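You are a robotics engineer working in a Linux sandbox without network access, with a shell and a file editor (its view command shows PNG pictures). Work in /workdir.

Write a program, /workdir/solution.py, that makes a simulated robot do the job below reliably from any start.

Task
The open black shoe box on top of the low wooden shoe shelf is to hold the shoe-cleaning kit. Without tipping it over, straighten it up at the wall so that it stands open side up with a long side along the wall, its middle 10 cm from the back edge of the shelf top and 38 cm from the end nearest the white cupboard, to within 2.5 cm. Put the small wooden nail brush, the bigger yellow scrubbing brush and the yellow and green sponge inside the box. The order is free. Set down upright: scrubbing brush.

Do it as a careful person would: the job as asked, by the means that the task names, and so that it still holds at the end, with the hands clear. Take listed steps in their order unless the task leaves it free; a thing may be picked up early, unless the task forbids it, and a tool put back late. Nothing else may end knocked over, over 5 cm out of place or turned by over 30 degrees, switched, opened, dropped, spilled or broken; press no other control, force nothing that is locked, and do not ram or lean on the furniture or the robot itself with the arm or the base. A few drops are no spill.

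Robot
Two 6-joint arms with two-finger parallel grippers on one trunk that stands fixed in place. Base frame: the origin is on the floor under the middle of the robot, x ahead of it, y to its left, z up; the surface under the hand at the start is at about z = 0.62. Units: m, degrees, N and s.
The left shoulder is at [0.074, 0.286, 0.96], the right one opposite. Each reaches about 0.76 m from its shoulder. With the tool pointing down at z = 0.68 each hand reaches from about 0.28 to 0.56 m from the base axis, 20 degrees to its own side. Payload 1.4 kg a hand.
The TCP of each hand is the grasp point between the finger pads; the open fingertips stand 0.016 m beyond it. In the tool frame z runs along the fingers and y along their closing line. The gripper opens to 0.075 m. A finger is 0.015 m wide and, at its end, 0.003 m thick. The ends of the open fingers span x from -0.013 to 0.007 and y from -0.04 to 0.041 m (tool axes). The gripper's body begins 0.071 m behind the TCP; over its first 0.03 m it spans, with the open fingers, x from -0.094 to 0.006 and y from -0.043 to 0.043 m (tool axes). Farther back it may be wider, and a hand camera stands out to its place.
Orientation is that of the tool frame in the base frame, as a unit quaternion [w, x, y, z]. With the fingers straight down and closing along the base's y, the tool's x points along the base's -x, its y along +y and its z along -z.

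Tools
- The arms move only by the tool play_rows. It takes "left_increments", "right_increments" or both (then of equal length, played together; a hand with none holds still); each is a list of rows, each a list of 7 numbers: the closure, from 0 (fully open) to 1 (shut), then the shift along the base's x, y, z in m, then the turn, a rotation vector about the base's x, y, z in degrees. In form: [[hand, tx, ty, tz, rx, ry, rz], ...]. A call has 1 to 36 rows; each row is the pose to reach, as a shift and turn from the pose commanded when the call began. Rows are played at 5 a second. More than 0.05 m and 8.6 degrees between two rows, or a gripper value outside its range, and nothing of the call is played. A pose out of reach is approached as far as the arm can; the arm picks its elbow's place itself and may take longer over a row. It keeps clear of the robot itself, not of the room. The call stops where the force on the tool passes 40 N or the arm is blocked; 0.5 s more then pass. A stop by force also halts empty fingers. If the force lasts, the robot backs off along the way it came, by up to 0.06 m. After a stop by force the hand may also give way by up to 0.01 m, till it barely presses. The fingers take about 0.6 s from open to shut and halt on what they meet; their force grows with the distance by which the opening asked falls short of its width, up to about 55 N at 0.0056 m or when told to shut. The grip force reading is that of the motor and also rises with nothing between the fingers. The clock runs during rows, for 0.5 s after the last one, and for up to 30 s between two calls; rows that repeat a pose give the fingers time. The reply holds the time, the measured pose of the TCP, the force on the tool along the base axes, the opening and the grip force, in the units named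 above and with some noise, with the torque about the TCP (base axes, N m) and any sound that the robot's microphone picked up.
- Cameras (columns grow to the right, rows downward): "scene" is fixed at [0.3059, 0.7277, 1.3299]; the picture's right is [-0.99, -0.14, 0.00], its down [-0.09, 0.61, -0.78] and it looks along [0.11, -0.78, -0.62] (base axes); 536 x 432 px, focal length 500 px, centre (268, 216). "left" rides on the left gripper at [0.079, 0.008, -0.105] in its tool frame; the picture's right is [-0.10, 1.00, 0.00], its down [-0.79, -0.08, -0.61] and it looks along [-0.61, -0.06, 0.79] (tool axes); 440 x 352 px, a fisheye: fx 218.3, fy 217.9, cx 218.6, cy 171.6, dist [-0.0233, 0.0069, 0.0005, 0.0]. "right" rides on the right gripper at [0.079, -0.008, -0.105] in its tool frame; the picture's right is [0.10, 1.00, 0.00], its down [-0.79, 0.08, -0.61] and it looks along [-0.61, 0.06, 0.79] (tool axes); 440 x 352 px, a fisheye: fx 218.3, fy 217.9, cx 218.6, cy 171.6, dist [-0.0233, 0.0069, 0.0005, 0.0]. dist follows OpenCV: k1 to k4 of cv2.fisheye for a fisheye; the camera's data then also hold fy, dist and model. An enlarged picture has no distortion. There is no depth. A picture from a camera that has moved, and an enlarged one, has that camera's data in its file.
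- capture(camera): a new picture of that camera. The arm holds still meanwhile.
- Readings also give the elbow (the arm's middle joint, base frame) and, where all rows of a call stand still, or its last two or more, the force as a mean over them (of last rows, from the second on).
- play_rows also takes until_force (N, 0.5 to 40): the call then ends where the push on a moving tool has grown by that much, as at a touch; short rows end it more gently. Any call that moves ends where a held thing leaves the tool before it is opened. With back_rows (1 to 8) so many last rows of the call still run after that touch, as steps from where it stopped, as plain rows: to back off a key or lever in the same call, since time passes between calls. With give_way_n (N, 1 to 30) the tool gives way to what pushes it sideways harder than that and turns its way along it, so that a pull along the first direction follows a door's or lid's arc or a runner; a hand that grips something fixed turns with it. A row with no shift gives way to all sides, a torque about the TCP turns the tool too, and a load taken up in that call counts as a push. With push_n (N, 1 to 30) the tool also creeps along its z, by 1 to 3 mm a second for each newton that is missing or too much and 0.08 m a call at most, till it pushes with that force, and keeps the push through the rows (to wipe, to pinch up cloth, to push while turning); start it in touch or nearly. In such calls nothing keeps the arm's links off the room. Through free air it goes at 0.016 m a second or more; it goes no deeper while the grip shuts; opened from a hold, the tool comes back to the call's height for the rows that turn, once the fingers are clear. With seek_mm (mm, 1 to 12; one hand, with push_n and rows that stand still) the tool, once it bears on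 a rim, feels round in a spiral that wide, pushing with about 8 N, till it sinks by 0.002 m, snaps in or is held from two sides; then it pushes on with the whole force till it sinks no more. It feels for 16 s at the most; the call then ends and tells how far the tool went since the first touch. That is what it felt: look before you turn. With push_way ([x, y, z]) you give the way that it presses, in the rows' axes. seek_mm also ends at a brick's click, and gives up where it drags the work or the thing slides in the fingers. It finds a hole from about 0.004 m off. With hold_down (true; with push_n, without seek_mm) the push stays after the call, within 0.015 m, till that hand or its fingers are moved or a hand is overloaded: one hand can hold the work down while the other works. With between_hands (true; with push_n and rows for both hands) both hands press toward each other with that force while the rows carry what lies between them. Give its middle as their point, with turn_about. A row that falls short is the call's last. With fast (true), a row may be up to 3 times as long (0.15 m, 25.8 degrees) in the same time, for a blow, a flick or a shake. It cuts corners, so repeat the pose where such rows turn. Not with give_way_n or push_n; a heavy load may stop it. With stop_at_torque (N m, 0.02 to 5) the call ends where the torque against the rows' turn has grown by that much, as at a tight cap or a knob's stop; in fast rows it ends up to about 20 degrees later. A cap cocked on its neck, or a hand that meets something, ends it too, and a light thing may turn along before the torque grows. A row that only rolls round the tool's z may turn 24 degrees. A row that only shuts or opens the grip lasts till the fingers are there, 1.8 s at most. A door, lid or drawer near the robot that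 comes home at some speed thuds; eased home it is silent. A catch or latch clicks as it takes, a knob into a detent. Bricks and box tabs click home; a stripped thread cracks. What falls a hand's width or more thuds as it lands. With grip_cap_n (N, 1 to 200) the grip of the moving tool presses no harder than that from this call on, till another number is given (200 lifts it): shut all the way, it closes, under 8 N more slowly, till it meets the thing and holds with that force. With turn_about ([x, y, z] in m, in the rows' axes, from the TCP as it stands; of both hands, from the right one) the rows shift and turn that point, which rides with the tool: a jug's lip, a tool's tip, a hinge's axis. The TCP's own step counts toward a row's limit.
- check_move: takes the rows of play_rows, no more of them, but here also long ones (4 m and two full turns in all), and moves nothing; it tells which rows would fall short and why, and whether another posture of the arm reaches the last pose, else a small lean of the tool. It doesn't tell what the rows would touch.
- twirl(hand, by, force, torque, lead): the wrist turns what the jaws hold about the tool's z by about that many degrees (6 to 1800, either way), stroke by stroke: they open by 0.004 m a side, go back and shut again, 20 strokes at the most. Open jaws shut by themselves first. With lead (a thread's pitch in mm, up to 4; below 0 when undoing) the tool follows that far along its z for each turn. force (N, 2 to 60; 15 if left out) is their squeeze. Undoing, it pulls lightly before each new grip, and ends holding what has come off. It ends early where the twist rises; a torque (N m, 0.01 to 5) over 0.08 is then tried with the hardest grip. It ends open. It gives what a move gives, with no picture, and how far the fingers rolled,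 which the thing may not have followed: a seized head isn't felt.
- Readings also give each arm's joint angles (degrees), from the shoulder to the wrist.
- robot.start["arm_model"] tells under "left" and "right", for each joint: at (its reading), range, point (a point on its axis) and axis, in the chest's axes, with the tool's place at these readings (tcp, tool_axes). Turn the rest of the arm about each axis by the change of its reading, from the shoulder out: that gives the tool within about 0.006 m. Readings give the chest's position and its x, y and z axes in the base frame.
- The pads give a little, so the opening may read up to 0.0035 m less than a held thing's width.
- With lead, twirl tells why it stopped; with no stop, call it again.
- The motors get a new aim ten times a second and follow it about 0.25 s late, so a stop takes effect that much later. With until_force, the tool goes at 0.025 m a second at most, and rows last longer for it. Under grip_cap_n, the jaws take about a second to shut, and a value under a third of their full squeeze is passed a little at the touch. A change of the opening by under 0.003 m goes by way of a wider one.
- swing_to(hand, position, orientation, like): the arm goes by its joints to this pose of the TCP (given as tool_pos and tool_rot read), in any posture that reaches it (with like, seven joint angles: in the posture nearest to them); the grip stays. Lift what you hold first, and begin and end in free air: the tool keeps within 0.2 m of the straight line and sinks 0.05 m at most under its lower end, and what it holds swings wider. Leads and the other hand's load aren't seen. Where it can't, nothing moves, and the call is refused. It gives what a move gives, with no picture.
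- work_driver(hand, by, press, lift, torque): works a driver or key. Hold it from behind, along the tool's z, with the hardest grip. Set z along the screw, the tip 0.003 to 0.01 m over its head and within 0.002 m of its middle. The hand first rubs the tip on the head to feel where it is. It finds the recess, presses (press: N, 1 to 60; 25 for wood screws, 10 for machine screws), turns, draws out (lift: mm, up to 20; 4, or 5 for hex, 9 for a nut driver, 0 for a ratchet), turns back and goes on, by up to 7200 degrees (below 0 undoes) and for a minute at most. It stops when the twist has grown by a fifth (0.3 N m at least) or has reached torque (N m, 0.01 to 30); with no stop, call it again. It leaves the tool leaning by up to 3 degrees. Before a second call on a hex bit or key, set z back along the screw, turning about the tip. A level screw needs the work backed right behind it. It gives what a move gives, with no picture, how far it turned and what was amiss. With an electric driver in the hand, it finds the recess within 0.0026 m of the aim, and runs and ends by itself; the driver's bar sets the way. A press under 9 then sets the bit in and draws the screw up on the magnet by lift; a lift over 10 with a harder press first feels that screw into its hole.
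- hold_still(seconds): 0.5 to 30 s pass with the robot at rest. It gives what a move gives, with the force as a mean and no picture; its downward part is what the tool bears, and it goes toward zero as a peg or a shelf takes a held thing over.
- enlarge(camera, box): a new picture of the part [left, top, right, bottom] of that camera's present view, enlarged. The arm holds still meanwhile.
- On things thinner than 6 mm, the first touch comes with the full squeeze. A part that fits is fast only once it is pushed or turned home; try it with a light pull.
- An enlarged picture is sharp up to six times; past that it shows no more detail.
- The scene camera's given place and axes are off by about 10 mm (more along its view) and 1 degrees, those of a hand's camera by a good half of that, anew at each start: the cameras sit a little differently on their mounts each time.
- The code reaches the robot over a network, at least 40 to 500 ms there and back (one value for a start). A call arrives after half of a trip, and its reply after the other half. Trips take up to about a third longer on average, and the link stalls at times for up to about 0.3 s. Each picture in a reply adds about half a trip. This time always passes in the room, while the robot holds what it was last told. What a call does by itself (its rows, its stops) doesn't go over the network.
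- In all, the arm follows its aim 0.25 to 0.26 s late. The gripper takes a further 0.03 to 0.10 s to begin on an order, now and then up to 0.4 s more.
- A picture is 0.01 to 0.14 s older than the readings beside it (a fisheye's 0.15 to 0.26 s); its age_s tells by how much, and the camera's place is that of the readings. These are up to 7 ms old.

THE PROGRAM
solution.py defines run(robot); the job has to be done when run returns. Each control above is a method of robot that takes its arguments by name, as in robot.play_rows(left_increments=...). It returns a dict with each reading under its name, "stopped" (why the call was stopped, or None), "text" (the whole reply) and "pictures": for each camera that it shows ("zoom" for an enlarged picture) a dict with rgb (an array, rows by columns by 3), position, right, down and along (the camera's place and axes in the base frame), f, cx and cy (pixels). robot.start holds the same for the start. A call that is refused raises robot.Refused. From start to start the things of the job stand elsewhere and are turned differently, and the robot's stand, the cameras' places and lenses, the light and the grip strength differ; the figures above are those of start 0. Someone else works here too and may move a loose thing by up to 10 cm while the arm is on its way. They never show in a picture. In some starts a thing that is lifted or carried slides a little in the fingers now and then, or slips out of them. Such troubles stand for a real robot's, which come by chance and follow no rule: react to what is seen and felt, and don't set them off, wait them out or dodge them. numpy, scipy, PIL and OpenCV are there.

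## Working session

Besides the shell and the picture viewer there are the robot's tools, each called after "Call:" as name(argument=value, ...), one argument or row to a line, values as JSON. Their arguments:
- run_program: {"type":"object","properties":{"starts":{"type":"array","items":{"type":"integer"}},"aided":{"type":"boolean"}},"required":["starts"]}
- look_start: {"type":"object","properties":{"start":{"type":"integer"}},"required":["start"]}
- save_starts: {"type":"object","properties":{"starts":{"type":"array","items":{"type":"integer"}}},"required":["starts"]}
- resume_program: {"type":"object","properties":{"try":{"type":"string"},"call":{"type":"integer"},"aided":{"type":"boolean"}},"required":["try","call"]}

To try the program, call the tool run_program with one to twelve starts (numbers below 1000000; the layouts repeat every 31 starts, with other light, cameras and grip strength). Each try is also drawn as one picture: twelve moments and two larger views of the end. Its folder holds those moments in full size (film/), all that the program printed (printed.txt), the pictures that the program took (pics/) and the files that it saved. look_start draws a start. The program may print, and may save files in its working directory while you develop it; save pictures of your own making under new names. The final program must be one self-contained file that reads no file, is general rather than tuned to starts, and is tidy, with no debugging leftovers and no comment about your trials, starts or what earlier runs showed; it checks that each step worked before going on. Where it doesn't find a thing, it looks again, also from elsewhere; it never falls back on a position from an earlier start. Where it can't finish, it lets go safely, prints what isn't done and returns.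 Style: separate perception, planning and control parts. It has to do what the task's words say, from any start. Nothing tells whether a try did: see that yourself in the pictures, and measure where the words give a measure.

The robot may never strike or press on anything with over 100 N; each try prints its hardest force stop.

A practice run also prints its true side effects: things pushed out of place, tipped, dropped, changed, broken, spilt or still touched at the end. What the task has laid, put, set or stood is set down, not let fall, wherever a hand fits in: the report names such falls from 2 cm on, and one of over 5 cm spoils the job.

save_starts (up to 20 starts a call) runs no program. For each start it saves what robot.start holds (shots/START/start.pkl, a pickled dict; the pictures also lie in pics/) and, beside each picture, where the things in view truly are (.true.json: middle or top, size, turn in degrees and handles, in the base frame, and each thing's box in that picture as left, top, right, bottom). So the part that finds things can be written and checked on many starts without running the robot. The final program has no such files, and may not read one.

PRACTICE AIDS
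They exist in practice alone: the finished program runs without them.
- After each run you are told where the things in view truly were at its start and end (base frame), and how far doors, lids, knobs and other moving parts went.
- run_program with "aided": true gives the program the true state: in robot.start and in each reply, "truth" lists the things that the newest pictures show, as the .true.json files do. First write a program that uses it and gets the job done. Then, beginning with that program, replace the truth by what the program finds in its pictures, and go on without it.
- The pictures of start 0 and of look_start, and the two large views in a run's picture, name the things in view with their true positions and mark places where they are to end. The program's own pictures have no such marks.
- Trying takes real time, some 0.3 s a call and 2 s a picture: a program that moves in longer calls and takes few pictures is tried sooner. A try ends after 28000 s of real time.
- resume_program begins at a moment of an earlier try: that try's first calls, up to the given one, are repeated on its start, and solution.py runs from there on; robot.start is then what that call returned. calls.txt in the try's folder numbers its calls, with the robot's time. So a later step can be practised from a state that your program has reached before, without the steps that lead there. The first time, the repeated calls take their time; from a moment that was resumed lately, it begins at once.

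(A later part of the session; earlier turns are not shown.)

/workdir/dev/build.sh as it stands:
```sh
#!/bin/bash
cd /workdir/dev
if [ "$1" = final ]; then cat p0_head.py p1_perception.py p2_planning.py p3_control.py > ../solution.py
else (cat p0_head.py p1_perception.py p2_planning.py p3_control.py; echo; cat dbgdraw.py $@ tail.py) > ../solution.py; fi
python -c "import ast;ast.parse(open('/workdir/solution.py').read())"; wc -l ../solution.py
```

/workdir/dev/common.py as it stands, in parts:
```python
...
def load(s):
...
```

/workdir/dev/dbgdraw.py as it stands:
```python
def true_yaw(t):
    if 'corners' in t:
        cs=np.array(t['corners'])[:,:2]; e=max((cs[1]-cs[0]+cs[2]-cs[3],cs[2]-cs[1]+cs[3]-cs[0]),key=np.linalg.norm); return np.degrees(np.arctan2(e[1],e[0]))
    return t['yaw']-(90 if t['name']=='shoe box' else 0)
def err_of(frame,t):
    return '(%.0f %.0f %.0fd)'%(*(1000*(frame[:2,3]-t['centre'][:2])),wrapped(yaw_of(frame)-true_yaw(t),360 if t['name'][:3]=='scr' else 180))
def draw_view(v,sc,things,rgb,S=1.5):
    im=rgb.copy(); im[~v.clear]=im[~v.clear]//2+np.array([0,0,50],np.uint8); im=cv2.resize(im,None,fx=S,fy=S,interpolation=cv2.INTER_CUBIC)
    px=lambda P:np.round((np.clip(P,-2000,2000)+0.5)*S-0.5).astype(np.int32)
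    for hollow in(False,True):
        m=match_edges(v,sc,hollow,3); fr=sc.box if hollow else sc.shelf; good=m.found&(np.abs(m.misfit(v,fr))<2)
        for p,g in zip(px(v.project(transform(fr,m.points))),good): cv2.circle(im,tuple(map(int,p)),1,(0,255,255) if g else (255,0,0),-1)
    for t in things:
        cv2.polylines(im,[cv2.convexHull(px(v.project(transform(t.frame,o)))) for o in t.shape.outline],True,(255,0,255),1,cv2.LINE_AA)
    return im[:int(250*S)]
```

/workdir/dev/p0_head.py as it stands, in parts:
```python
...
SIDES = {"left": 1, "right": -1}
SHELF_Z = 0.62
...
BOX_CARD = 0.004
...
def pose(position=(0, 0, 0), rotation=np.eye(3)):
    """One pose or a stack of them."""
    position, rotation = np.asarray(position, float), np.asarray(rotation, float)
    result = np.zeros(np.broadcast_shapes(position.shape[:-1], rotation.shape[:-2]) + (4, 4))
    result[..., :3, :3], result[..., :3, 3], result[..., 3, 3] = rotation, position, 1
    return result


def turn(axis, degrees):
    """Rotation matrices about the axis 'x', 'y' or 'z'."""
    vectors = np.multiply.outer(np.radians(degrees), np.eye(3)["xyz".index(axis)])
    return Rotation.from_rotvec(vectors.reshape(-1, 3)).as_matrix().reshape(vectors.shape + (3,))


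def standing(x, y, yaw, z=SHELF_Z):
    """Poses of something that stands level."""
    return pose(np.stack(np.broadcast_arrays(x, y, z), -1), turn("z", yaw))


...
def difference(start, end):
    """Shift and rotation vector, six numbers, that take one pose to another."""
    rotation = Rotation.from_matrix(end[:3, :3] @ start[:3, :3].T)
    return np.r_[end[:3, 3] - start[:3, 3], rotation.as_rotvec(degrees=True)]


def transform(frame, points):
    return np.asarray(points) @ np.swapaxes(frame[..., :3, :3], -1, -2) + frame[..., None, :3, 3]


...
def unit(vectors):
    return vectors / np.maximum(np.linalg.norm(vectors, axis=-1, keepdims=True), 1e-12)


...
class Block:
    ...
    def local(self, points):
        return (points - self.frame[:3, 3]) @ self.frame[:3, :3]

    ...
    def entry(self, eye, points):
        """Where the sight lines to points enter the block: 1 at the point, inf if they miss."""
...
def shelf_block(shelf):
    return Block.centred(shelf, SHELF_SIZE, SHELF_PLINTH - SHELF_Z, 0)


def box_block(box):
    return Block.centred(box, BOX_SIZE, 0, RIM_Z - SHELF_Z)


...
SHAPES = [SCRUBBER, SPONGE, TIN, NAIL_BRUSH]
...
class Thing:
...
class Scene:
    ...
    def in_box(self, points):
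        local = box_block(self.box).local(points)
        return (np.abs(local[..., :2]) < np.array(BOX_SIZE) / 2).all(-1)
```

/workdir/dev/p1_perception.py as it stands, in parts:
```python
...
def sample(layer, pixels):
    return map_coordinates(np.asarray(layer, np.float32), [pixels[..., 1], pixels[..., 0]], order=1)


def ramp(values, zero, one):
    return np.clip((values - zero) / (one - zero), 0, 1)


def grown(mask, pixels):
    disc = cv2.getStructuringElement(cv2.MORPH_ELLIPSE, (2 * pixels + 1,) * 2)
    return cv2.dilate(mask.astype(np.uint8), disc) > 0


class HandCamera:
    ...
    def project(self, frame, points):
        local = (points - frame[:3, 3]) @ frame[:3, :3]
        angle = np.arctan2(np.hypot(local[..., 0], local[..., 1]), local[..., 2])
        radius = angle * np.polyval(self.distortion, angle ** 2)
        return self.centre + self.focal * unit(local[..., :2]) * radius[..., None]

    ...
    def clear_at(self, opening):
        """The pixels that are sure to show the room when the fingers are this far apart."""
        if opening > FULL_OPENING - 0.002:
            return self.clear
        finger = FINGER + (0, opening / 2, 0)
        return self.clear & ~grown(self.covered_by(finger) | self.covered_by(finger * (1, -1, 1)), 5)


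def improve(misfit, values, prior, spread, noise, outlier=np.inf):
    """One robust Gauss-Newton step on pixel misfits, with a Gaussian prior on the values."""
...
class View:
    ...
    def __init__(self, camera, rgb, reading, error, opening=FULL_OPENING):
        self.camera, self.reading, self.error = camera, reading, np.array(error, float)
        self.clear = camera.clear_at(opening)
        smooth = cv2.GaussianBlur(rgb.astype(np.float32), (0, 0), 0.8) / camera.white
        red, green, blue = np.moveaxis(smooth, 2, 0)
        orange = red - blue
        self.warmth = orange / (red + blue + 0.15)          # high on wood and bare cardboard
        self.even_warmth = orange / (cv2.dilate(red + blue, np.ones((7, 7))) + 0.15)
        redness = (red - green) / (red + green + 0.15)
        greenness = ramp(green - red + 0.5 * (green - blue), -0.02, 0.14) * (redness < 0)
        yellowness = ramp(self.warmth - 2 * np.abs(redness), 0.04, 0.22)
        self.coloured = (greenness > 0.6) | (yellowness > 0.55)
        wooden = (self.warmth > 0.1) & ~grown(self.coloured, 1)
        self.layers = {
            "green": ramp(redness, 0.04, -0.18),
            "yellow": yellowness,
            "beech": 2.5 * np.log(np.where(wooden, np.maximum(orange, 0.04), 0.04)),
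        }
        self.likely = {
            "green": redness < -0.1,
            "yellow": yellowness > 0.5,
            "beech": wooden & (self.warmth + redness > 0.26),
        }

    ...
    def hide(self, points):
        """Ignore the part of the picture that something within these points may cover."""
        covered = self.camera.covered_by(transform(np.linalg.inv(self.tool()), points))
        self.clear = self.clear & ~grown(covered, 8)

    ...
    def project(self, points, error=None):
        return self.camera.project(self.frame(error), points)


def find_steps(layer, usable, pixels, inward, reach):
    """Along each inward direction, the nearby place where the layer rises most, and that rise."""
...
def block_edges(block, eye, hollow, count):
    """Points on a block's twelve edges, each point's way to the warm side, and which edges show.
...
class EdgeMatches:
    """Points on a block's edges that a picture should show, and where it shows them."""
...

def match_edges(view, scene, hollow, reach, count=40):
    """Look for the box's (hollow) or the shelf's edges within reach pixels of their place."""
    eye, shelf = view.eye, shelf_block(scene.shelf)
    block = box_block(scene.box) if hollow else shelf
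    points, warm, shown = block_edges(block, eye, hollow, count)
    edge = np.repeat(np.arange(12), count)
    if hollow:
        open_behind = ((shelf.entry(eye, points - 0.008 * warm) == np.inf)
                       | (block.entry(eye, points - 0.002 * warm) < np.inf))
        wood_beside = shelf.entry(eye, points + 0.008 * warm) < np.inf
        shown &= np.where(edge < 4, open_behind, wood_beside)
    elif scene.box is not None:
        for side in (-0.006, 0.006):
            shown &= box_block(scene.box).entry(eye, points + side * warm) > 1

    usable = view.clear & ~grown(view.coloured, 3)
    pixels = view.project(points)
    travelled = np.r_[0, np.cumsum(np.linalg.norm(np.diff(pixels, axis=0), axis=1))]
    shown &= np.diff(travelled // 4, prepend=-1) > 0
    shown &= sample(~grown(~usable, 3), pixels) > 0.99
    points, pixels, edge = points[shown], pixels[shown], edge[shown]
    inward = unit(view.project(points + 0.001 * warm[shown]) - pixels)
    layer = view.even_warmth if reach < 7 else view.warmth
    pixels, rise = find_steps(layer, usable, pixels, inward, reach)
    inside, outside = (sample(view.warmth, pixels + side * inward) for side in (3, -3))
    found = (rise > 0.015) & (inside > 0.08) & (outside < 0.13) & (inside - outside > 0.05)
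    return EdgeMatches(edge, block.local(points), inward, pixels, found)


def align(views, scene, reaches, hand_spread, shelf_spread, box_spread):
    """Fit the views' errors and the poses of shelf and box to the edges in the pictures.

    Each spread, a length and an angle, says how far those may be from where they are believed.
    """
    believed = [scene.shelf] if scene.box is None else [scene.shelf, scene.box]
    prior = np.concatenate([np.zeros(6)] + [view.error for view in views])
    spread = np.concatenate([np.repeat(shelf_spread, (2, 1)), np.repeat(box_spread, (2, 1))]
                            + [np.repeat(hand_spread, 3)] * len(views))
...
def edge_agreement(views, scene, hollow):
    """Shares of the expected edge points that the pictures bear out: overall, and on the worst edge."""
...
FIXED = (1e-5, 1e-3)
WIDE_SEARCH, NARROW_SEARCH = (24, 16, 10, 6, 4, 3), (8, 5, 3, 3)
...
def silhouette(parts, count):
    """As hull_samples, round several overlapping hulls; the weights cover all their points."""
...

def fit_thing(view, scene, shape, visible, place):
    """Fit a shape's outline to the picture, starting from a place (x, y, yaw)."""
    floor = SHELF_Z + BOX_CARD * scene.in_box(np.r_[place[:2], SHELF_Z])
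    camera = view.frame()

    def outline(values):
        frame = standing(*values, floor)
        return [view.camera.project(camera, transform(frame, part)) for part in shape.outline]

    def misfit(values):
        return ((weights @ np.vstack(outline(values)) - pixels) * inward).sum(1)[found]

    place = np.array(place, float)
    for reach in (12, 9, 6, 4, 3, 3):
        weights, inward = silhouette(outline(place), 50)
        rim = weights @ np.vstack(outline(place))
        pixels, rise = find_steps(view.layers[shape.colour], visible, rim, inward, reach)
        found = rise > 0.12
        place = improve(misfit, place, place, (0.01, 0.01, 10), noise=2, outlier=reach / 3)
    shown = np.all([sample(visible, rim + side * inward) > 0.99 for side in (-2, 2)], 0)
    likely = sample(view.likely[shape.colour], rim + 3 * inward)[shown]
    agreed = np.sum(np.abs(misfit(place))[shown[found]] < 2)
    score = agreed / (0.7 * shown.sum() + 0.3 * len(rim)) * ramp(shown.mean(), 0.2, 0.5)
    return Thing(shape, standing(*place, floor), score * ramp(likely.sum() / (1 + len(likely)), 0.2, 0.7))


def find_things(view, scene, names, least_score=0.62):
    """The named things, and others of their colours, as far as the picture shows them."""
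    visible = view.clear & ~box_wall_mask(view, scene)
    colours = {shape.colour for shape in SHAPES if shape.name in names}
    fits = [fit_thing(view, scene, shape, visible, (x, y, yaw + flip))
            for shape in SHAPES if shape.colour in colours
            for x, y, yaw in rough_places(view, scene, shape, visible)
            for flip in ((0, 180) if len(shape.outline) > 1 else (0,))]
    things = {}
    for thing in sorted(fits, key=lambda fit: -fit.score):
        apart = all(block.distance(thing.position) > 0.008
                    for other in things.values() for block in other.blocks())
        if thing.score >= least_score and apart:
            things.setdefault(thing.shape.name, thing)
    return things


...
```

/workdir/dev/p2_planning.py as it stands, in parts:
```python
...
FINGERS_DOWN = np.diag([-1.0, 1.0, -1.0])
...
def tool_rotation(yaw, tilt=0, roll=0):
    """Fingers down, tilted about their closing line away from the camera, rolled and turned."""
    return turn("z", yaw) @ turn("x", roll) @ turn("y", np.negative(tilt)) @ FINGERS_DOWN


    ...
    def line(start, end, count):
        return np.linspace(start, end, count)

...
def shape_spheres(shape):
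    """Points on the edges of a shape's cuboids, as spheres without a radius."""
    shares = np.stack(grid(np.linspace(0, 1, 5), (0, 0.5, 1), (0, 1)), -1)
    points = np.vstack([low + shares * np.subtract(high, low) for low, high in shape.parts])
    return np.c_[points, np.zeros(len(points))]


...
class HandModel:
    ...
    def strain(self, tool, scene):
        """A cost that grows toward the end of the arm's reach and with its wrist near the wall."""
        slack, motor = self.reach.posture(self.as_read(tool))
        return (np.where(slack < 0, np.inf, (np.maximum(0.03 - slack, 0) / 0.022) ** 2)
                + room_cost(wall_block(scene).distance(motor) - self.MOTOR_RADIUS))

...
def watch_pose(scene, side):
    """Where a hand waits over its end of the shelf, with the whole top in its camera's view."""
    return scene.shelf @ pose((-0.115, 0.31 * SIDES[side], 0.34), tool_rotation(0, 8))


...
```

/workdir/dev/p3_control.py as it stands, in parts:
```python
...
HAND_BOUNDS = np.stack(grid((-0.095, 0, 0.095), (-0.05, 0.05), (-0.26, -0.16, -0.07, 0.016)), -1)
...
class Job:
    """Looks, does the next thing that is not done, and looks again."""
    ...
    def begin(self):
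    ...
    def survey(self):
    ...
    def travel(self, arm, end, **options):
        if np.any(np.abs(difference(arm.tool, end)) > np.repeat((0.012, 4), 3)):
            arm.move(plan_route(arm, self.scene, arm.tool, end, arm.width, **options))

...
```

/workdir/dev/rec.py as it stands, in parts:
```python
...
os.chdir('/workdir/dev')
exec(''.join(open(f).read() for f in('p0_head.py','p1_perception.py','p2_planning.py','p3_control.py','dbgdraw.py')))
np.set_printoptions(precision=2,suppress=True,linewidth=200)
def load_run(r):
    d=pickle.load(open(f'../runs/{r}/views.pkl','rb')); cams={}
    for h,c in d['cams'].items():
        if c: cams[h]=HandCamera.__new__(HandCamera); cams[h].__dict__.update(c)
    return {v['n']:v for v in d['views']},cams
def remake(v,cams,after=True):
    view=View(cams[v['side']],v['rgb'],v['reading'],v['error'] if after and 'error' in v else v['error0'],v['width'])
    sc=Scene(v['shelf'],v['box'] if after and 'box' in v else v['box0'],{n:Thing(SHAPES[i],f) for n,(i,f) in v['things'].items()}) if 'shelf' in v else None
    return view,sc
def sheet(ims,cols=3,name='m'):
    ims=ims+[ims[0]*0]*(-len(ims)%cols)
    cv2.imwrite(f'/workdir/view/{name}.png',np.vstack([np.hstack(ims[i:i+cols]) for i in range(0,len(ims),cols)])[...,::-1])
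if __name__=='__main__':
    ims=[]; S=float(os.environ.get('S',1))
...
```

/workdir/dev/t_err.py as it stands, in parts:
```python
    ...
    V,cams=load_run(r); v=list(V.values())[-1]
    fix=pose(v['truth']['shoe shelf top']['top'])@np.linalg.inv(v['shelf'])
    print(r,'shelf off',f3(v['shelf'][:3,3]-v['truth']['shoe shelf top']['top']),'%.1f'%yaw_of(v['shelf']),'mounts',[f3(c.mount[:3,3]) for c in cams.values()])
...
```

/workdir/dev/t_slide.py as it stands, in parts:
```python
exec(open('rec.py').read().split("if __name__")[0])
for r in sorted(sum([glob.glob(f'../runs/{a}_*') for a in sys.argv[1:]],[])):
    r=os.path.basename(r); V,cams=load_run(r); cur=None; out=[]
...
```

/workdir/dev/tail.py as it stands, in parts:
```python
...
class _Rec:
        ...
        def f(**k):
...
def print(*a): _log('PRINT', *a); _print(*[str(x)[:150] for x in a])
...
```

```bash
cd /workdir/dev; python - <<'E'
s=open('p1_perception.py').read()
s=s.replace('''        redness = (red - green) / (red + green + 0.15)
''','''        self.unlined = (red + 0.05) / (cv2.morphologyEx(red, cv2.MORPH_CLOSE, np.ones((11, 11))) + 0.05)
        redness = (red - green) / (red + green + 0.15)
''')
a=s.index('def match_edges'); b=s.index('def align')
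s=s[:a]+'''def match_edges(view, scene, hollow, reach, count=40):
    """Look for the box's (hollow) or the shelf's edges within reach pixels of their place.

    Where the box's rim has wood behind it, it shows only from near by, as a thin dark line.
    """
    eye, shelf = view.eye, shelf_block(scene.shelf)
    block = box_block(scene.box) if hollow else shelf
    points, warm, shown = block_edges(block, eye, hollow, count)
    edge = np.repeat(np.arange(12), count)
    thin = np.zeros(len(edge), bool)
    if hollow:
        open_behind = ((shelf.entry(eye, points - 0.008 * warm) == np.inf)
                       | (block.entry(eye, points - 0.002 * warm) < np.inf))
        wood_beside = shelf.entry(eye, points + 0.008 * warm) < np.inf
        shown &= np.where(edge < 4, open_behind, wood_beside)
        thin = (edge < 4) & ~shown & (np.linalg.norm(points - eye, axis=1) < 0.3)
        shown |= thin
    elif scene.box is not None:
        for side in (-0.006, 0.006):
            shown &= box_block(scene.box).entry(eye, points + side * warm) > 1

    usable = view.clear & ~grown(view.coloured, 3)
    pixels = view.project(points)
    travelled = np.r_[0, np.cumsum(np.linalg.norm(np.diff(pixels, axis=0), axis=1))]
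    shown &= np.diff(travelled // 4, prepend=-1) > 0
    shown &= sample(~grown(~usable, 3), pixels) > 0.99
    points, pixels, edge, thin = points[shown], pixels[shown], edge[shown], thin[shown]
    inward = unit(view.project(points + 0.001 * warm[shown]) - pixels)
    steps, rise = find_steps(view.even_warmth if reach < 7 else view.warmth, usable, pixels, inward, reach)
    inside, outside = (sample(view.warmth, steps + side * inward) for side in (3, -3))
    found = (rise > 0.015) & (inside > 0.08) & (outside < 0.13) & (inside - outside > 0.05)
    lines, depth = find_steps(view.unlined, usable, pixels, inward, reach)
    return EdgeMatches(edge, block.local(points), inward, np.where(thin[:, None], lines - inward, steps),
                       np.where(thin, depth > 0.07, found))


'''+s[b:]
a=s.index('def fit_thing'); b=s.index('def find_things')
s=s[:a]+'''def fit_outline(view, shape, visible, frame_of, spread):
    """Fit a shape's outline to the picture; its pose is a function of values that start at zero."""
    camera = view.frame()

    def outline(values):
        frame = frame_of(*values)
        return [view.camera.project(camera, transform(frame, part)) for part in shape.outline]

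    def misfit(values):
        return ((weights @ np.vstack(outline(values)) - pixels) * inward).sum(1)[found]

    values = np.zeros(len(spread))
    for reach in (12, 9, 6, 4, 3, 3):
        weights, inward = silhouette(outline(values), 50)
        rim = weights @ np.vstack(outline(values))
        pixels, rise = find_steps(view.layers[shape.colour], visible, rim, inward, reach)
        found = rise > 0.12
        values = improve(misfit, values, values, spread, noise=2, outlier=reach / 3)
    shown = np.all([sample(visible, rim + side * inward) > 0.99 for side in (-2, 2)], 0)
    likely = sample(view.likely[shape.colour], rim + 3 * inward)[shown]
    agreed = np.sum(np.abs(misfit(values))[shown[found]] < 2)
    score = agreed / (0.7 * shown.sum() + 0.3 * len(rim)) * ramp(shown.mean(), 0.2, 0.5)
    return Thing(shape, frame_of(*values), score * ramp(likely.sum() / (1 + len(likely)), 0.2, 0.7))


def fit_thing(view, scene, shape, visible, place):
    """Fit a thing that rests near a place (x, y, yaw)."""
    floor = SHELF_Z + BOX_CARD * scene.in_box(np.r_[place[:2], SHELF_Z])
    return fit_outline(view, shape, visible, lambda *change: standing(*np.add(place, change), floor),
                       (0.01, 0.01, 10))


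def fit_load(view, load):
    """Fit a thing that may have slid and swung between the fingers; its pose is in the tool frame."""
    tool = view.tool()
    fit = fit_outline(view, load.shape, view.past_fingers,
                      lambda x, y, z, swing: tool @ pose((x, y, z), turn("y", swing)) @ load.frame,
                      (0.005, 0.002, 0.003, 3))
    return replace(fit, frame=np.linalg.inv(tool) @ fit.frame)


'''+s[b:]
s=s.replace("        self.clear = camera.clear_at(opening)\n","        self.clear = self.past_fingers = camera.clear_at(opening)\n")
open('p1_perception.py','w').write(s)
E
cat > t_load.py <<'E'
exec(open('rec.py').read().split("if __name__")[0])
for r in sorted(sum([glob.glob(f'../runs/{a}_*') for a in sys.argv[1:]],[])):
    r=os.path.basename(r); V,cams=load_run(r); cur=None; out=[]
    for n,v in V.items():
        if not v['load'] or 'error' not in v: continue
        view,sc=remake(v,cams); ld=Thing(SHAPES[v['load'][0]],v['load'][1]); f=fit_load(view,ld)
        d=np.linalg.inv(ld.frame)@f.frame; g=transform(d,[ld.shape.grip])[0]-ld.shape.grip
        if ld.shape.name!=cur: out.append('\n    '+ld.shape.name[:3]); cur=ld.shape.name; k=0
        k+=1
        if k in(1,3,5,6): out.append('(%.0f %.0f %.0f %.0fd %.1f)'%(*(1000*g),Rotation.from_matrix(d[:3,:3]).as_rotvec(degrees=True)[1],f.score))
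    print(r,' '.join(out).replace('-0 ','0 ').replace('-0d','0d').replace('\n    ','| '))
E
python t_load.py 006 007
```

```text
006_start0 | spo (2 0 2 2d 0.7) (2 1 1 0d 0.7) (2 1 3 0d 0.7) | nai (2 -1 2 -2d 0.7) (7 0 12 -11d 0.7) (3 0 4 -4d 0.7) | scr (-1 2 1 0d 0.8) (-2 2 2 -2d 0.9) (-4 1 5 -6d 0.8) (-3 2 5 -6d 0.7)
007_start1 | spo (1 3 -1 3d 0.7) (0 4 -8 3d 0.6) (-2 5 -7 -1d 0.6) | nai (-2 0 2 -4d 0.8) (1 1 -2 -2d 0.8) (-1 1 1 -2d 0.8) | scr (1 0 2 1d 0.8) (0 0 2 1d 0.8) (4 1 5 6d 0.6)
007_start10 | spo (1 0 1 2d 0.7) (1 0 -3 1d 0.7) (1 1 -3 2d 0.7) | nai (-1 1 1 -2d 0.7) (0 1 -1 -1d 0.7) (-1 0 1 -1d 0.7) | scr (-1 0 -1 0d 0.9) (-1 1 1 -1d 0.9) (-2 0 3 -3d 0.7)
007_start2 | spo (-1 5 1 -2d 0.7) (0 7 -3 -2d 0.6) (2 -1 0 0d 0.0) | nai (-1 1 2 4d 0.6) (0 4 -6 6d 0.5) (-1 1 4 5d 0.6) | scr (-2 1 1 0d 0.9) (-3 1 2 0d 0.8) (1 1 2 0d 0.0)
007_start3 | spo (-1 0 0 -3d 0.7) (-1 0 -6 -5d 0.6) (-1 0 -4 -4d 0.6) | nai (3 -2 -2 -6d 0.7) (2 -2 2 0d 0.7) (4 -1 3 -1d 0.8) | scr (-2 -1 0 0d 0.8) (-2 -1 1 -1d 0.8) (-4 -1 6 -6d 0.8)
007_start4 | spo (-2 1 3 -1d 0.8) (-2 1 2 1d 0.8) (-3 1 4 0d 0.7) | nai (0 -2 2 -3d 0.7) (0 -2 2 -1d 0.8) (0 -2 2 1d 0.8) | scr (-1 0 1 0d 0.9) (-1 -1 3 2d 0.8) (9 0 2 9d 0.6)
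007_start5 | spo (1 -4 0 2d 0.8) (1 -4 -1 0d 0.7) (0 -4 3 -4d 0.7) | nai (-1 -8 -1 -13d 0.6) (0 -8 1 -2d 0.6) (1 -8 1 -5d 0.7) | scr (-2 0 1 -1d 0.9) (1 0 3 3d 0.8) (3 1 5 5d 0.8)
007_start6 | spo (1 -3 1 1d 0.7) (0 -3 -4 1d 0.5) (2 0 -1 -1d 0.0) | nai (0 -1 0 1d 0.8) (1 -1 0 1d 0.7) (1 -1 0 1d 0.8) | scr (1 0 0 1d 0.9) (1 0 2 0d 0.9) (-1 0 3 -2d 0.8)
007_start7 | spo (1 3 -1 5d 0.6) (1 4 -7 4d 0.6) (1 4 -6 3d 0.6) | nai (-2 0 -7 10d 0.8) (0 0 0 -1d 0.8) (-2 0 2 0d 0.8) | scr (-1 0 2 1d 0.9) (-2 0 2 1d 0.8) (2 1 5 5d 0.8)
007_start8 | spo (2 3 3 1d 0.7) (2 3 3 0d 0.7) (2 3 4 -1d 0.8) | nai (-2 0 0 0d 0.8) (-2 1 1 1d 0.7) (-5 0 3 1d 0.7) | scr (1 -1 1 0d 0.9) (0 0 3 -2d 0.9) (0 0 3 -1d 0.8)
007_start9 | spo (0 -4 -1 -1d 0.7) (0 -5 -6 -1d 0.6) (0 -5 -6 0d 0.7) | nai (1 -3 3 -6d 0.7) (2 -3 -3 -17d 0.8) (1 -3 4 -6d 0.7) | scr (0 -2 2 0d 0.8) (-1 -3 2 0d 0.7) (2 -2 6 4d 0.8)
```

```bash
cd /workdir/dev; grep -h -B1 "grip_=12" ../runs/007_start{5,2,9}/log.txt | cut -c1-100; grep -B9 "grip_=40" ../runs/007_start5/log.txt | head -10 | cut -c1-170;  python rec.py 007_start5 16 19 51 007_start2 16 19 007_start9 19
```

```text
  #19 look e(7 5 4|1.7 1.0 -0.9) agree 0.00 0.00 box (-1 1 -0d)
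#20 36s take r n3 g1.00 grip_=12 p(307 -339 638) -88/-14/2 F(1 -0 1) w47.5/8  
--
  #19 look e(1 -1 4|-1.6 1.2 -4.5) agree 0.61 0.00 box (-0 -0 -0d)
#20 34s take r n3 g1.00 grip_=12 p(395 -333 645) 41/-6/10 F(-4 -0 3) w42.3/8  
--
  #19 look e(3 -4 -0|0.7 -0.6 -0.3) agree 0.20 0.00 box (-1 1 -0d)
#20 36s take r n3 g1.00 grip_=12 p(421 -322 648) 46/-9/-9 F(0 -0 2) w43.6/8  
#42 79s survey>travel r n19 g0.00  p(307 -410 948) 1/10/-1 F(0 1 -2) w75.0/0  
  #44 look e(-1 -0 2|-0.8 -2.7 1.0) e(0 8 -1|3.2 1.0 -0.4) agree 0.97 0.88 box (-1 1 -0d) | nai3 1.00 (1 3 1d) | pol2 1.00 (522 -376 1d) | scr0 1.00 (0 0 0d)
#45 86s take>travel r n19 g0.00  p(411 -262 701) -104/-4/2 F(-4 -2 4) w75.0/0  
  #46 look e(-1 8 -1|2.7 1.9 0.7) agree 0.10 0.00 box (-1 1 -0d) | nai3 0.94 (-3 12 1d)
#47 88s take r n5 g0.20  p(407 -259 686) -105/-6/3 F(0 1 2) w60.1/0  
  #48 look e(-1 8 -0|2.3 2.0 1.0) agree 0.05 0.00 box (-1 1 -0d) | nai3 0.90 (-3 9 1d)
#49 90s take r n4 g0.20  p(402 -263 680) -105/-6/3 F(0 1 1) w60.1/0  
#50 92s take r n7 g0.20 until=12 p(411 -264 647) -105/-7/4 F(1 -0 2) w59.8/0  
  #51 look e(-1 8 0|2.2 1.8 1.0) agree 0.00 0.00 box (-1 1 -0d)
#52 95s take r n3 g1.00 grip_=40 p(410 -264 647) -105/-7/4 F(-0 1 4) w35.5/39  
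```

View /workdir/view/m.png

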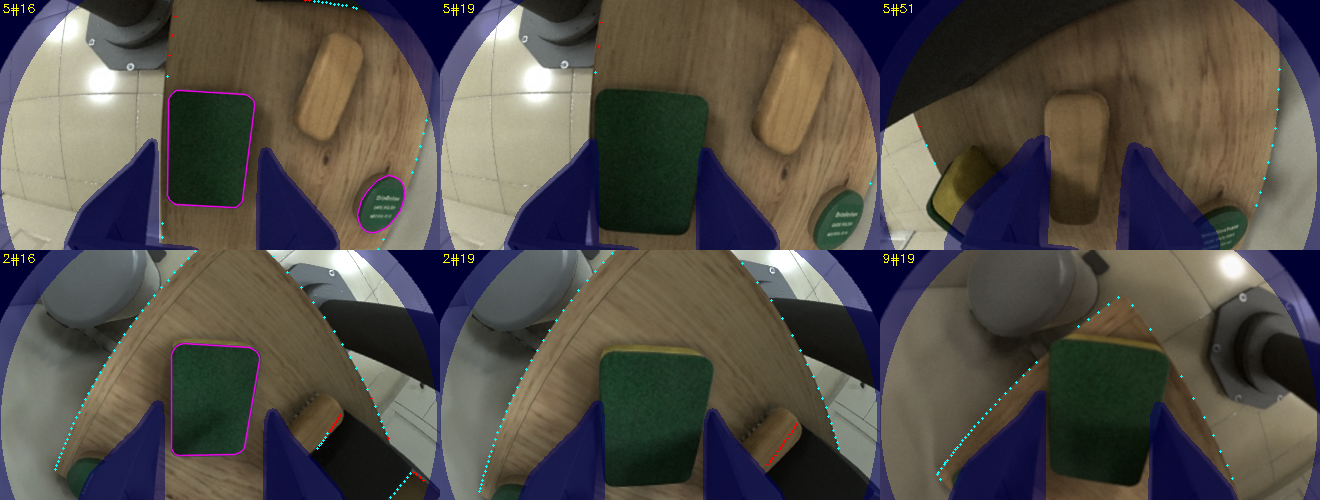

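```bash
cd /workdir/dev; cat > t_replay.py <<'E'
exec(open('rec.py').read().split("if __name__")[0])
runs=[os.path.basename(r) for r in sorted(sum([glob.glob(f'../runs/{a}_*') for a in sys.argv[1].split(',')],[]))]
def variant(k):
    def f(view,sc,moved):
        d,t=np.linalg.norm(moved[:3]),np.linalg.norm(moved[3:]); u=min(1,t/120+d/0.6)
        if k==0: align([view],replace(sc),(12,)+NARROW_SEARCH,(0.003,1.5),FIXED,(0.002,0.5))
        if k==1: align([view],replace(sc),(20,14)+NARROW_SEARCH,(0.002+0.008*u,0.7+1.5*u),FIXED,(0.001,0.3))
        if k==2: align([view],replace(sc),(20,14)+NARROW_SEARCH,(0.008,2),FIXED,(0.001,0.3))
        if k==3: align([view],replace(sc),(20,14)+NARROW_SEARCH,(0.002+0.012*u,0.5+1.0*u),FIXED,(0.001,0.3))
        if k==4: locate_hand(view,sc,moved)
    return f
for k in map(int,sys.argv[2:]):
    E={}; f=variant(k); bad=[]
    for r in runs:
        V,cams=load_run(r); err={}; last={}; cur=None
        for n,v in V.items():
            if 'error' not in v: continue
            h=v['side']; view,sc=remake(v,cams); view.error=err.get(h,v['error0'])
            if v['load']:
                sh=SHAPES[v['load'][0]]; view.hide(transform(view.tool()@v['load'][1],shape_spheres(sh)[:,:3]))
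            f(view,sc,difference(last.get(h,v['reading']),v['reading'])); err[h]=view.error; last[h]=v['reading']
            if v['load']:
                if 'take' in v['where']:
                    i=0; ld=v['load'][1].copy(); ld[1,3]+=transform(fit_load(view,Thing(sh,ld)).frame,[sh.grip])[0,1]-transform(ld,[sh.grip])[0,1]
                fix=pose(v['truth']['shoe shelf top']['top'])@np.linalg.inv(v['shelf'])
                d=v['truth'][sh.name]['centre']-transform(fix@view.tool()@ld,[(0,0,sh.height/2)])[0]
                E.setdefault(i,[]).append(d*1000); i+=1
                if abs(d).max()>0.008: bad.append(f'{r[9:]}#{n}{(d*1000).round().astype(int)}')
    print('variant',k,' '.join(bad))
    for i,e in E.items(): e=np.array(e); print('  ',i,'mean',e.mean(0).round(1),'rms',np.sqrt((e**2).mean(0)).round(1),'max',abs(e).max(0).round(0))
E
(python t_replay.py 006,007 0 2 > /tmp/a & python t_replay.py 006,007 1 3 > /tmp/b; wait; cat /tmp/a /tmp/b)
```

```text
variant 0 2#57[  2 -10  -3] 2#59[ 2 -9 -1] 4#66[-4 10 -4] 4#70[-4 10 -6] 4#72[-4 10 -6] 4#95[ 6 15  0] 4#99[ 6 15  1] 4#101[ 5 15 -1] 5#27[  2 -17  -5] 5#30[  4 -16  -4] 5#32[  3 -16  -1] 5#59[  6 -14  -6] 5#62[  6 -17  -5] 5#64[  7 -18  -4]
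   0 mean [ 1.2 -0.1 -0. ] rms [1.9 0.8 0.5] max [5. 2. 2.]
   1 mean [ 0.9 -0.  -0.6] rms [1.8 1.2 1.9] max [4. 3. 6.]
   2 mean [ 1.6 -0.7 -1.5] rms [2.6 5.6 2.5] max [ 6. 17.  6.]
   3 mean [ 1.5 -0.8 -1.7] rms [2.7 5.8 2.9] max [ 6. 17.  6.]
   4 mean [ 1.1 -1.1 -1.5] rms [2.3 5.8 2.4] max [ 7. 18.  6.]
variant 2 10#70[ 8 -7  4] 10#73[ 9 -7  4] 10#95[2 6 9] 2#51[ 0 -7 -9] 2#57[ 1 -9 -3] 2#59[  2 -10  -1] 3#53[ 0  8 -2] 3#57[0 8 0] 5#27[ 10 -25  -5] 5#30[  8 -21  -3] 5#32[  7 -21  -1] 5#55[-3  0 -8] 5#62[ 3 -9 -5] 5#64[  5 -10  -4]
   0 mean [ 1.  -0.5 -0.4] rms [1.8 1.4 1.6] max [5. 6. 7.]
   1 mean [ 0.8 -0.3 -0.7] rms [2.3 2.  3.2] max [5. 7. 9.]
   2 mean [ 1.9 -1.  -1.6] rms [3.2 5.7 2.6] max [10. 25.  6.]
   3 mean [ 1.4 -0.9 -1.7] rms [3.  5.2 2.9] max [ 9. 21.  6.]
   4 mean [ 1.3 -1.2 -1.2] rms [2.9 5.2 2.4] max [ 7. 21.  6.]
variant 1 10#70[ 9 -7  4] 10#73[ 9 -7  4] 3#53[ 0  9 -2] 3#57[-1 10  0] 3#59[0 9 0] 5#27[ 10 -25  -5] 5#30[ 11 -28  -3] 5#32[ 10 -28   0] 5#62[ 2 -8 -7] 5#64[ 2 -9 -5]
   0 mean [ 1.  -0.3 -0.2] rms [1.8 0.9 1.1] max [5. 2. 6.]
   1 mean [ 0.9 -0.3 -0.8] rms [2.  1.2 2.4] max [4. 3. 8.]
   2 mean [ 1.9 -0.8 -1.7] rms [3.4 5.7 2.7] max [10. 25.  5.]
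   3 mean [ 1.5 -0.8 -1.7] rms [3.2 6.  2.9] max [11. 28.  7.]
   4 mean [ 1.2 -1.  -1.3] rms [2.8 6.  2.4] max [10. 28.  6.]
variant 3 2#51[ 2 -5 -8] 3#53[ 0 10 -2] 3#57[ 0 10  0] 3#59[ 0 10  0] 3#80[ 4 -8 -1] 5#27[ 11 -25  -5] 5#30[ 11 -30  -3] 5#32[ 10 -30   0] 5#62[ 4 -9 -5] 5#64[  4 -10  -4] 7#55[-3  8 -3]
   0 mean [ 1.  -0.2 -0.1] rms [1.7 0.8 1.1] max [5. 2. 5.]
   1 mean [ 0.9 -0.3 -0.6] rms [2.1 1.4 2.5] max [4. 5. 8.]
   2 mean [ 1.6 -0.7 -1.7] rms [3.1 5.8 2.7] max [11. 25.  6.]
   3 mean [ 1.5 -0.9 -1.7] rms [3.1 6.4 2.8] max [11. 30.  6.]
   4 mean [ 1.1 -1.1 -1.4] rms [2.7 6.4 2.4] max [10. 30.  6.]
```

```bash
cd /workdir/dev; python - <<'E'
s=open('t_replay.py').read()
s=s.replace("            if v['load']:\n                if 'take'","            if f'{r[9:]}#{n}' in os.environ.get('SHOW','').split(): ims.append(draw_view(view,sc,[],v['rgb'],1))\n            if v['load']:\n                if 'take'").replace("def variant","ims=[]\ndef variant")+"if ims: sheet(ims)\n"
open('t_replay.py','w').write(s)
E
sed -i "s|glob.glob(f'../runs/{a}_\*') for a in sys.argv\[1\]|glob.glob(f'../runs/{a}_*')+glob.glob(f'../runs/{a}') for a in sys.argv[1]|" t_replay.py
SHOW="10#70 3#53 5#27 5#30 5#59 5#62" python t_replay.py 007_start10,007_start3,007_start5 1 | head -1
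```

```text
variant 1 10#70[ 9 -7  4] 10#73[ 9 -7  4] 3#53[ 0  9 -2] 3#57[-1 10  0] 3#59[0 9 0] 5#27[ 10 -25  -5] 5#30[ 11 -28  -3] 5#32[ 10 -28   0] 5#62[ 2 -8 -7] 5#64[ 2 -9 -5]
```

View /workdir/view/m.png

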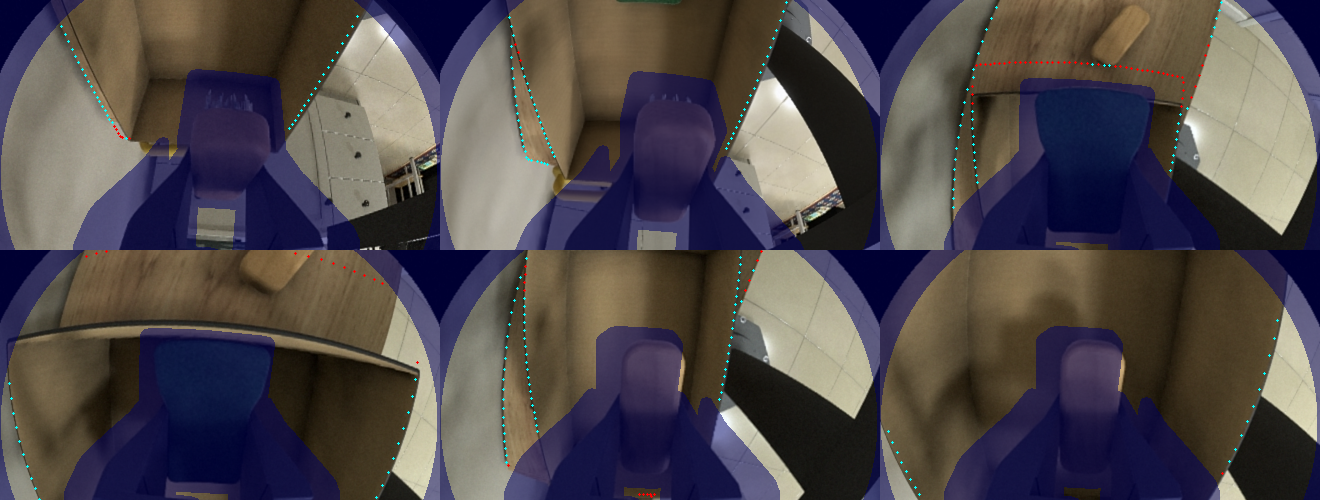

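```bash
cd /workdir/dev; cat > x_sweep.py <<'E'
def _sweep(job):
    job.begin(); job.survey()
    for arm in job.arms:
        s=SIDES[arm.side]
        for x,y,z,yaw,tilt in [(-.06,.14,.28,0,0),(-.06,.14,.28,45,0),(-.06,.14,.28,90,0),(-.06,.14,.28,90,-16),(-.06,.14,.22,115,0),(-.06,.05,.22,90,10),(-.06,.14,.28,45,0),(-.06,.14,.28,0,0),(-.06,.14,.28,-45,0),(-.06,.14,.28,-90,0),(-.06,.14,.28,-90,-16),(-.06,.05,.22,-90,10),(-.03,.26,.22,-45,0),(-.03,.26,.22,0,-15),(-.08,.26,.22,0,20),(-.03,.26,.22,-45*s,15),(-.03,.2,.22,-90*s,30)]:
            tool=job.scene.shelf@pose((x,y*s,z),tool_rotation(yaw,tilt))
            if np.isfinite(arm.strain(tool,job.scene)):
                job.travel(arm,tool); v=arm.view(); v.hide(transform(job.arms[arm is job.arms[0]].tool,HAND_BOUNDS))
                align([v],replace(job.scene),(20,14)+NARROW_SEARCH,(0.01,2),FIXED,FIXED); arm.error=v.error
                v.rec.update(error=v.error,box=job.scene.box,joints=arm.readings[arm.side+'_joint angles'],agree=(edge_agreement([v],job.scene,False)[0],edge_agreement([v],job.scene,True)[0]))
        job.travel(arm,watch_pose(job.scene,arm.side))
Job.carry_out=_sweep
E
./build.sh x_sweep.py
```

```text
1487 ../solution.py
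```

Call:
run_program(
  starts=[2,4,5,10],
  aided=true,
)

```text
start 2: the program ran to its end; ended at 104 s after 71 calls; force stops 0; side effects: none; picture: runs/008_start2/film.png
truly, at the start (base frame, m): shoe box middle [0.36, -0.023, 0.678], turned 105.0 degrees; shoe shelf top top [0.425, -0.05, 0.62], turned -90.0 degrees; nail brush middle [0.365, -0.24, 0.637], turned 0.0 degrees; shoe box top [0.36, -0.023, 0.624], turned 105.0 degrees; scrubbing brush middle [0.516, 0.282, 0.662], turned 10.0 degrees; sponge middle [0.395, -0.336, 0.636]
truly, at the end (base frame, m): shoe box middle [0.36, -0.023, 0.678], turned 105.0 degrees; shoe shelf top top [0.425, -0.05, 0.62], turned -90.0 degrees; nail brush middle [0.365, -0.24, 0.637], turned 0.0 degrees; shoe box top [0.36, -0.023, 0.624], turned 105.0 degrees; scrubbing brush middle [0.516, 0.282, 0.662], turned 10.0 degrees; sponge middle [0.395, -0.336, 0.636]; neutral polish lid middle [0.545, -0.37, 0.639], turned 0.0 degrees; neutral shoe polish tin middle [0.545, -0.37, 0.63], turned 0.0 degrees

start 4: the program ran to its end; ended at 110 s after 70 calls; force stops 0; side effects: none; picture: runs/008_start4/film.png
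truly, at the start (base frame, m): shoe box middle [0.425, -0.044, 0.678], turned 105.0 degrees; shoe shelf top top [0.475, -0.1, 0.62], turned -90.0 degrees; nail brush middle [0.379, -0.269, 0.637], turned -9.0 degrees; shoe box top [0.425, -0.044, 0.624], turned 105.0 degrees; scrubbing brush middle [0.517, 0.233, 0.662], turned -19.0 degrees; sponge middle [0.434, -0.394, 0.636]
truly, at the end (base frame, m): shoe box middle [0.425, -0.044, 0.678], turned 105.0 degrees; shoe shelf top top [0.475, -0.1, 0.62], turned -90.0 degrees; nail brush middle [0.379, -0.269, 0.637], turned -9.0 degrees; shoe box top [0.425, -0.044, 0.624], turned 105.0 degrees; scrubbing brush middle [0.517, 0.233, 0.662], turned -19.0 degrees; sponge middle [0.434, -0.394, 0.636]; neutral polish lid middle [0.57, -0.392, 0.639], turned 0.0 degrees; neutral shoe polish tin middle [0.57, -0.392, 0.63], turned 0.0 degrees
truly, parts that move: shoe dryer door turns from 0 (shut) to 110 (open) degrees: 0 at the start, 0 to 0 on the way, 0 at the end; shoe dryer knob turns from 0 (shut) to 90 (open) degrees: 0 at the start, 0 to 0 on the way, 0 at the end

start 5: the program ran to its end; ended at 108 s after 71 calls; force stops 0; side effects: none; picture: runs/008_start5/film.png
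truly, at the start (base frame, m): shoe box middle [0.389, -0.022, 0.678], turned 105.0 degrees; shoe shelf top top [0.425, -0.1, 0.62], turned -90.0 degrees; nail brush middle [0.403, -0.265, 0.637], turned 74.0 degrees; shoe box top [0.389, -0.022, 0.624], turned 105.0 degrees; scrubbing brush middle [0.395, 0.236, 0.662], turned 0.0 degrees; sponge middle [0.31, -0.334, 0.636]; neutral polish lid middle [0.52, -0.377, 0.639], turned 0.0 degrees; neutral shoe polish tin middle [0.52, -0.377, 0.63], turned 0.0 degrees
truly, at the end (base frame, m): shoe box middle [0.389, -0.022, 0.678], turned 105.0 degrees; shoe shelf top top [0.425, -0.1, 0.62], turned -90.0 degrees; nail brush middle [0.403, -0.265, 0.637], turned 74.0 degrees; shoe box top [0.389, -0.022, 0.624], turned 105.0 degrees; scrubbing brush middle [0.395, 0.236, 0.662], turned 0.0 degrees; sponge middle [0.31, -0.334, 0.636]; neutral polish lid middle [0.52, -0.377, 0.639], turned 0.0 degrees; neutral shoe polish tin middle [0.52, -0.377, 0.63], turned 0.0 degrees
truly, parts that move: shoe dryer door turns from 0 (shut) to 110 (open) degrees: 0 at the start, 0 to 0 on the way, 0 at the end; shoe dryer knob turns from 0 (shut) to 90 (open) degrees: 0 at the start, 0 to 0 on the way, 0 at the end

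start 10: the program ran to its end; ended at 84 s after 58 calls; force stops 0; side effects: none; picture: runs/008_start10/film.png
truly, at the start (base frame, m): shoe box middle [0.533, 0.037, 0.678], turned 105.0 degrees; shoe shelf top top [0.525, -0.05, 0.62], turned -90.0 degrees; nail brush middle [0.49, -0.205, 0.637], turned 31.0 degrees; shoe box top [0.533, 0.037, 0.624], turned 105.0 degrees; scrubbing brush middle [0.519, 0.289, 0.662], turned -173.0 degrees; sponge middle [0.512, -0.327, 0.636]
truly, at the end (base frame, m): shoe box middle [0.533, 0.037, 0.678], turned 105.0 degrees; shoe shelf top top [0.525, -0.05, 0.62], turned -90.0 degrees; nail brush middle [0.49, -0.205, 0.637], turned 31.0 degrees; shoe box top [0.533, 0.037, 0.624], turned 105.0 degrees; scrubbing brush middle [0.519, 0.289, 0.662], turned -173.0 degrees; sponge middle [0.512, -0.327, 0.636]; neutral polish lid middle [0.62, -0.351, 0.639], turned 0.0 degrees; neutral shoe polish tin middle [0.62, -0.351, 0.63], turned 0.0 degrees
```

```bash
cd /workdir/dev; cat > t_sweep.py <<'E'
exec(open('rec.py').read().split("if __name__")[0])
def _ang(T):
    y, r, t = Rotation.from_matrix(T[:3, :3] @ FINGERS_DOWN).as_euler('ZXY', degrees=True); return '%4.0f/%3.0f' % (y, -t)
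for s in (2,4,5,10):
    V,cams=load_run(f'008_start{s}')
    for h in SIDES:
        vs=[v for v in V.values() if v['side']==h and 'joints' in v]
        E=np.array([v['error'] for v in vs])*[1000,1000,1000,1,1,1]
        A=np.vstack([np.c_[np.eye(3),v['reading'][:3,:3]] for v in vs]); res=[];co=[]
        for part in(E[:,:3],E[:,3:]):
            c=np.linalg.solve(A.T@A+0.02*np.eye(6),A.T@part.ravel()); res.append(part-(A@c).reshape(-1,3)); co.append(c)
        R=np.hstack(res); print(s,h,'std',E.std(0).round(1),'res',R.std(0).round(1),'coef',co[0].round(0),co[1].round(1))
        if (s,h) in((5,'right'),):
            for v,e,r in zip(vs,E,R): print('   ',(v['reading'][:3,3]*100).round().astype(int),_ang(v['reading']),e[:3].round().astype(int),e[3:].round(1),'res',r[:3].round().astype(int),r[3:].round(1),np.round(v['agree'],1))
E
python t_sweep.py
```

```text
2 left std [1.5 1.8 2.2 0.6 0.5 0.5] res [1.1 1.4 2.3 0.4 0.3 0.4] coef [ 1.  0. -5.  0.  1. -6.] [-1.8  0.7  0.6  0.7  0.1  1.8]
2 right std [2.8 4.9 2.1 0.9 1.1 0.4] res [3.  2.2 2.  0.6 0.4 0.3] coef [ 3. -5. -5.  3.  4. -6.] [-1.4  1.2  1.1 -0.4 -0.4  5.7]
4 left std [2.8 4.1 3.9 0.9 0.7 0.5] res [2.  4.3 3.6 0.9 0.6 0.5] coef [ 2. 11. -1.  3.  1.  3.] [ 4.3  3.7 -1.6 -0.1  0.2 -1.5]
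4 right std [2.2 3.2 3.5 1.  0.6 0.2] res [2.  2.6 3.6 0.6 0.3 0.2] coef [-0. -4. -4.  0.  1. -7.] [ 1.3 -3.7 -0.6  0.5 -1.  -0.3]
5 left std [1.6 1.6 2.5 0.2 0.3 0.3] res [1.  1.7 2.3 0.2 0.3 0.3] coef [-2. -1. -3. -2. -1. -4.] [-1.3 -2.1  0.3 -0.2  0.  -0.7]
5 right std [2.3 4.8 2.3 1.2 1.  0.4] res [2.5 3.  2.  0.9 0.4 0.3] coef [ 2. -1.  6.  4.  2.  6.] [ 0.6  2.9 -0.9 -0.8 -1.1  0. ]
    [ 37 -25  90]    1/  2 [-1 -2  1] [ 1.1  1.8 -1. ] res [ 1 -2  2] [-0.3 -0.1 -0.1] [0.9 1. ]
    [ 37 -24  90]   45/ -0 [-3 -4 -1] [ 1.2  2.3 -1.1] res [-1 -1  0] [-0.7 -0.4 -0.3] [1. 1.]
    [ 37 -24  90]   91/ -1 [-1 -7 -4] [ 1.4  3.5 -1. ] res [-2 -1 -3] [-0.3 -0.2 -0.2] [0.9 1. ]
    [ 37 -23  91]   92/-16 [ 6 -8  0] [ 1.   4.2 -1.4] res [ 5 -1  0] [-0.7  0.5 -0.4] [0.8 1. ]
    [ 36 -23  84]  116/ -4 [ 0 -6 -4] [ 0.6  4.4 -0.6] res [-2  0 -4] [-0.7  0.3  0.3] [1.  0.9]
    [ 37 -15  85]   91/  9 [  2 -10  -4] [ 0.4  4.1 -0.4] res [ 2 -6 -3] [-1.3  0.4  0.2] [0.9 0.9]
    [ 37 -22  90]   46/  3 [-3 -3 -1] [ 1.1  2.6 -0.6] res [-1  0 -1] [-0.8 -0.1  0.2] [0.9 1. ]
    [ 37 -24  90]    1/  3 [-1 -1  1] [ 0.8  1.8 -0.6] res [ 0 -1  2] [-0.6  0.   0.2] [0.9 1. ]
    [ 37 -24  90]  -44/  1 [-2  2  0] [-0.   1.6 -0.6] res [-2  0  1] [-0.4  0.   0.3] [1.  0.9]
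    [ 37 -24  90]  -90/  1 [-1  4 -1] [-0.5  2.7 -0.8] res [-4  1 -1] [0.  0.5 0.1] [0.9 0.9]
    [ 37 -24  91]  -90/-16 [3 6 2] [ 0.   2.8 -1.1] res [0 2 2] [0.5 0.6 0.1] [0.9 0.4]
    [ 36 -15  84]  -89/  9 [ 1 -5 -2] [-1.4  2.9 -1.3] res [-3 -7 -1] [-0.9  0.7 -0.5] [0.8 0.9]
    [ 40 -35  84]  -44/  2 [2 4 3] [ 1.9  1.5 -0.6] res [1 2 3] [ 1.5 -0.1  0.3] [1. 1.]
    [ 40 -36  84]   -0/-13 [2 3 4] [ 2.1  1.  -1.6] res [5 3 3] [ 0.8 -0.8 -0.6] [0.9 1. ]
    [ 34 -36  83]    2/ 20 [-1  5 -3] [ 2.6  1.6 -0. ] res [-1  5 -1] [ 1.2 -0.3  0.6] [1. 1.]
    [ 40 -37  85]   44/ 15 [-2  3 -1] [ 3.1  2.  -0.7] res [-2  5  0] [ 1.2 -0.6 -0.1] [0.9 1. ]
    [ 40 -30  84]   91/ 26 [ 2 -1  0] [ 3.   3.2 -0.8] res [2 1 2] [ 1.4 -0.4 -0.3] [0.9 1. ]
10 left std [1.  1.8 2.1 0.5 0.3 0.3] res [0.4 1.8 2.1 0.2 0.1 0.3] coef [-2.  1.  1. -1.  1. -1.] [-2.3 -3.5  0.8  0.4 -0.4 -0.4]
10 right std [1.9 2.6 1.2 0.6 0.7 0.2] res [1.4 1.8 1.2 0.3 0.4 0.3] coef [ 1. -2. -1.  1.  2.  1.] [-1.6  0.2  1.1 -0.3 -0.1  3.3]
```

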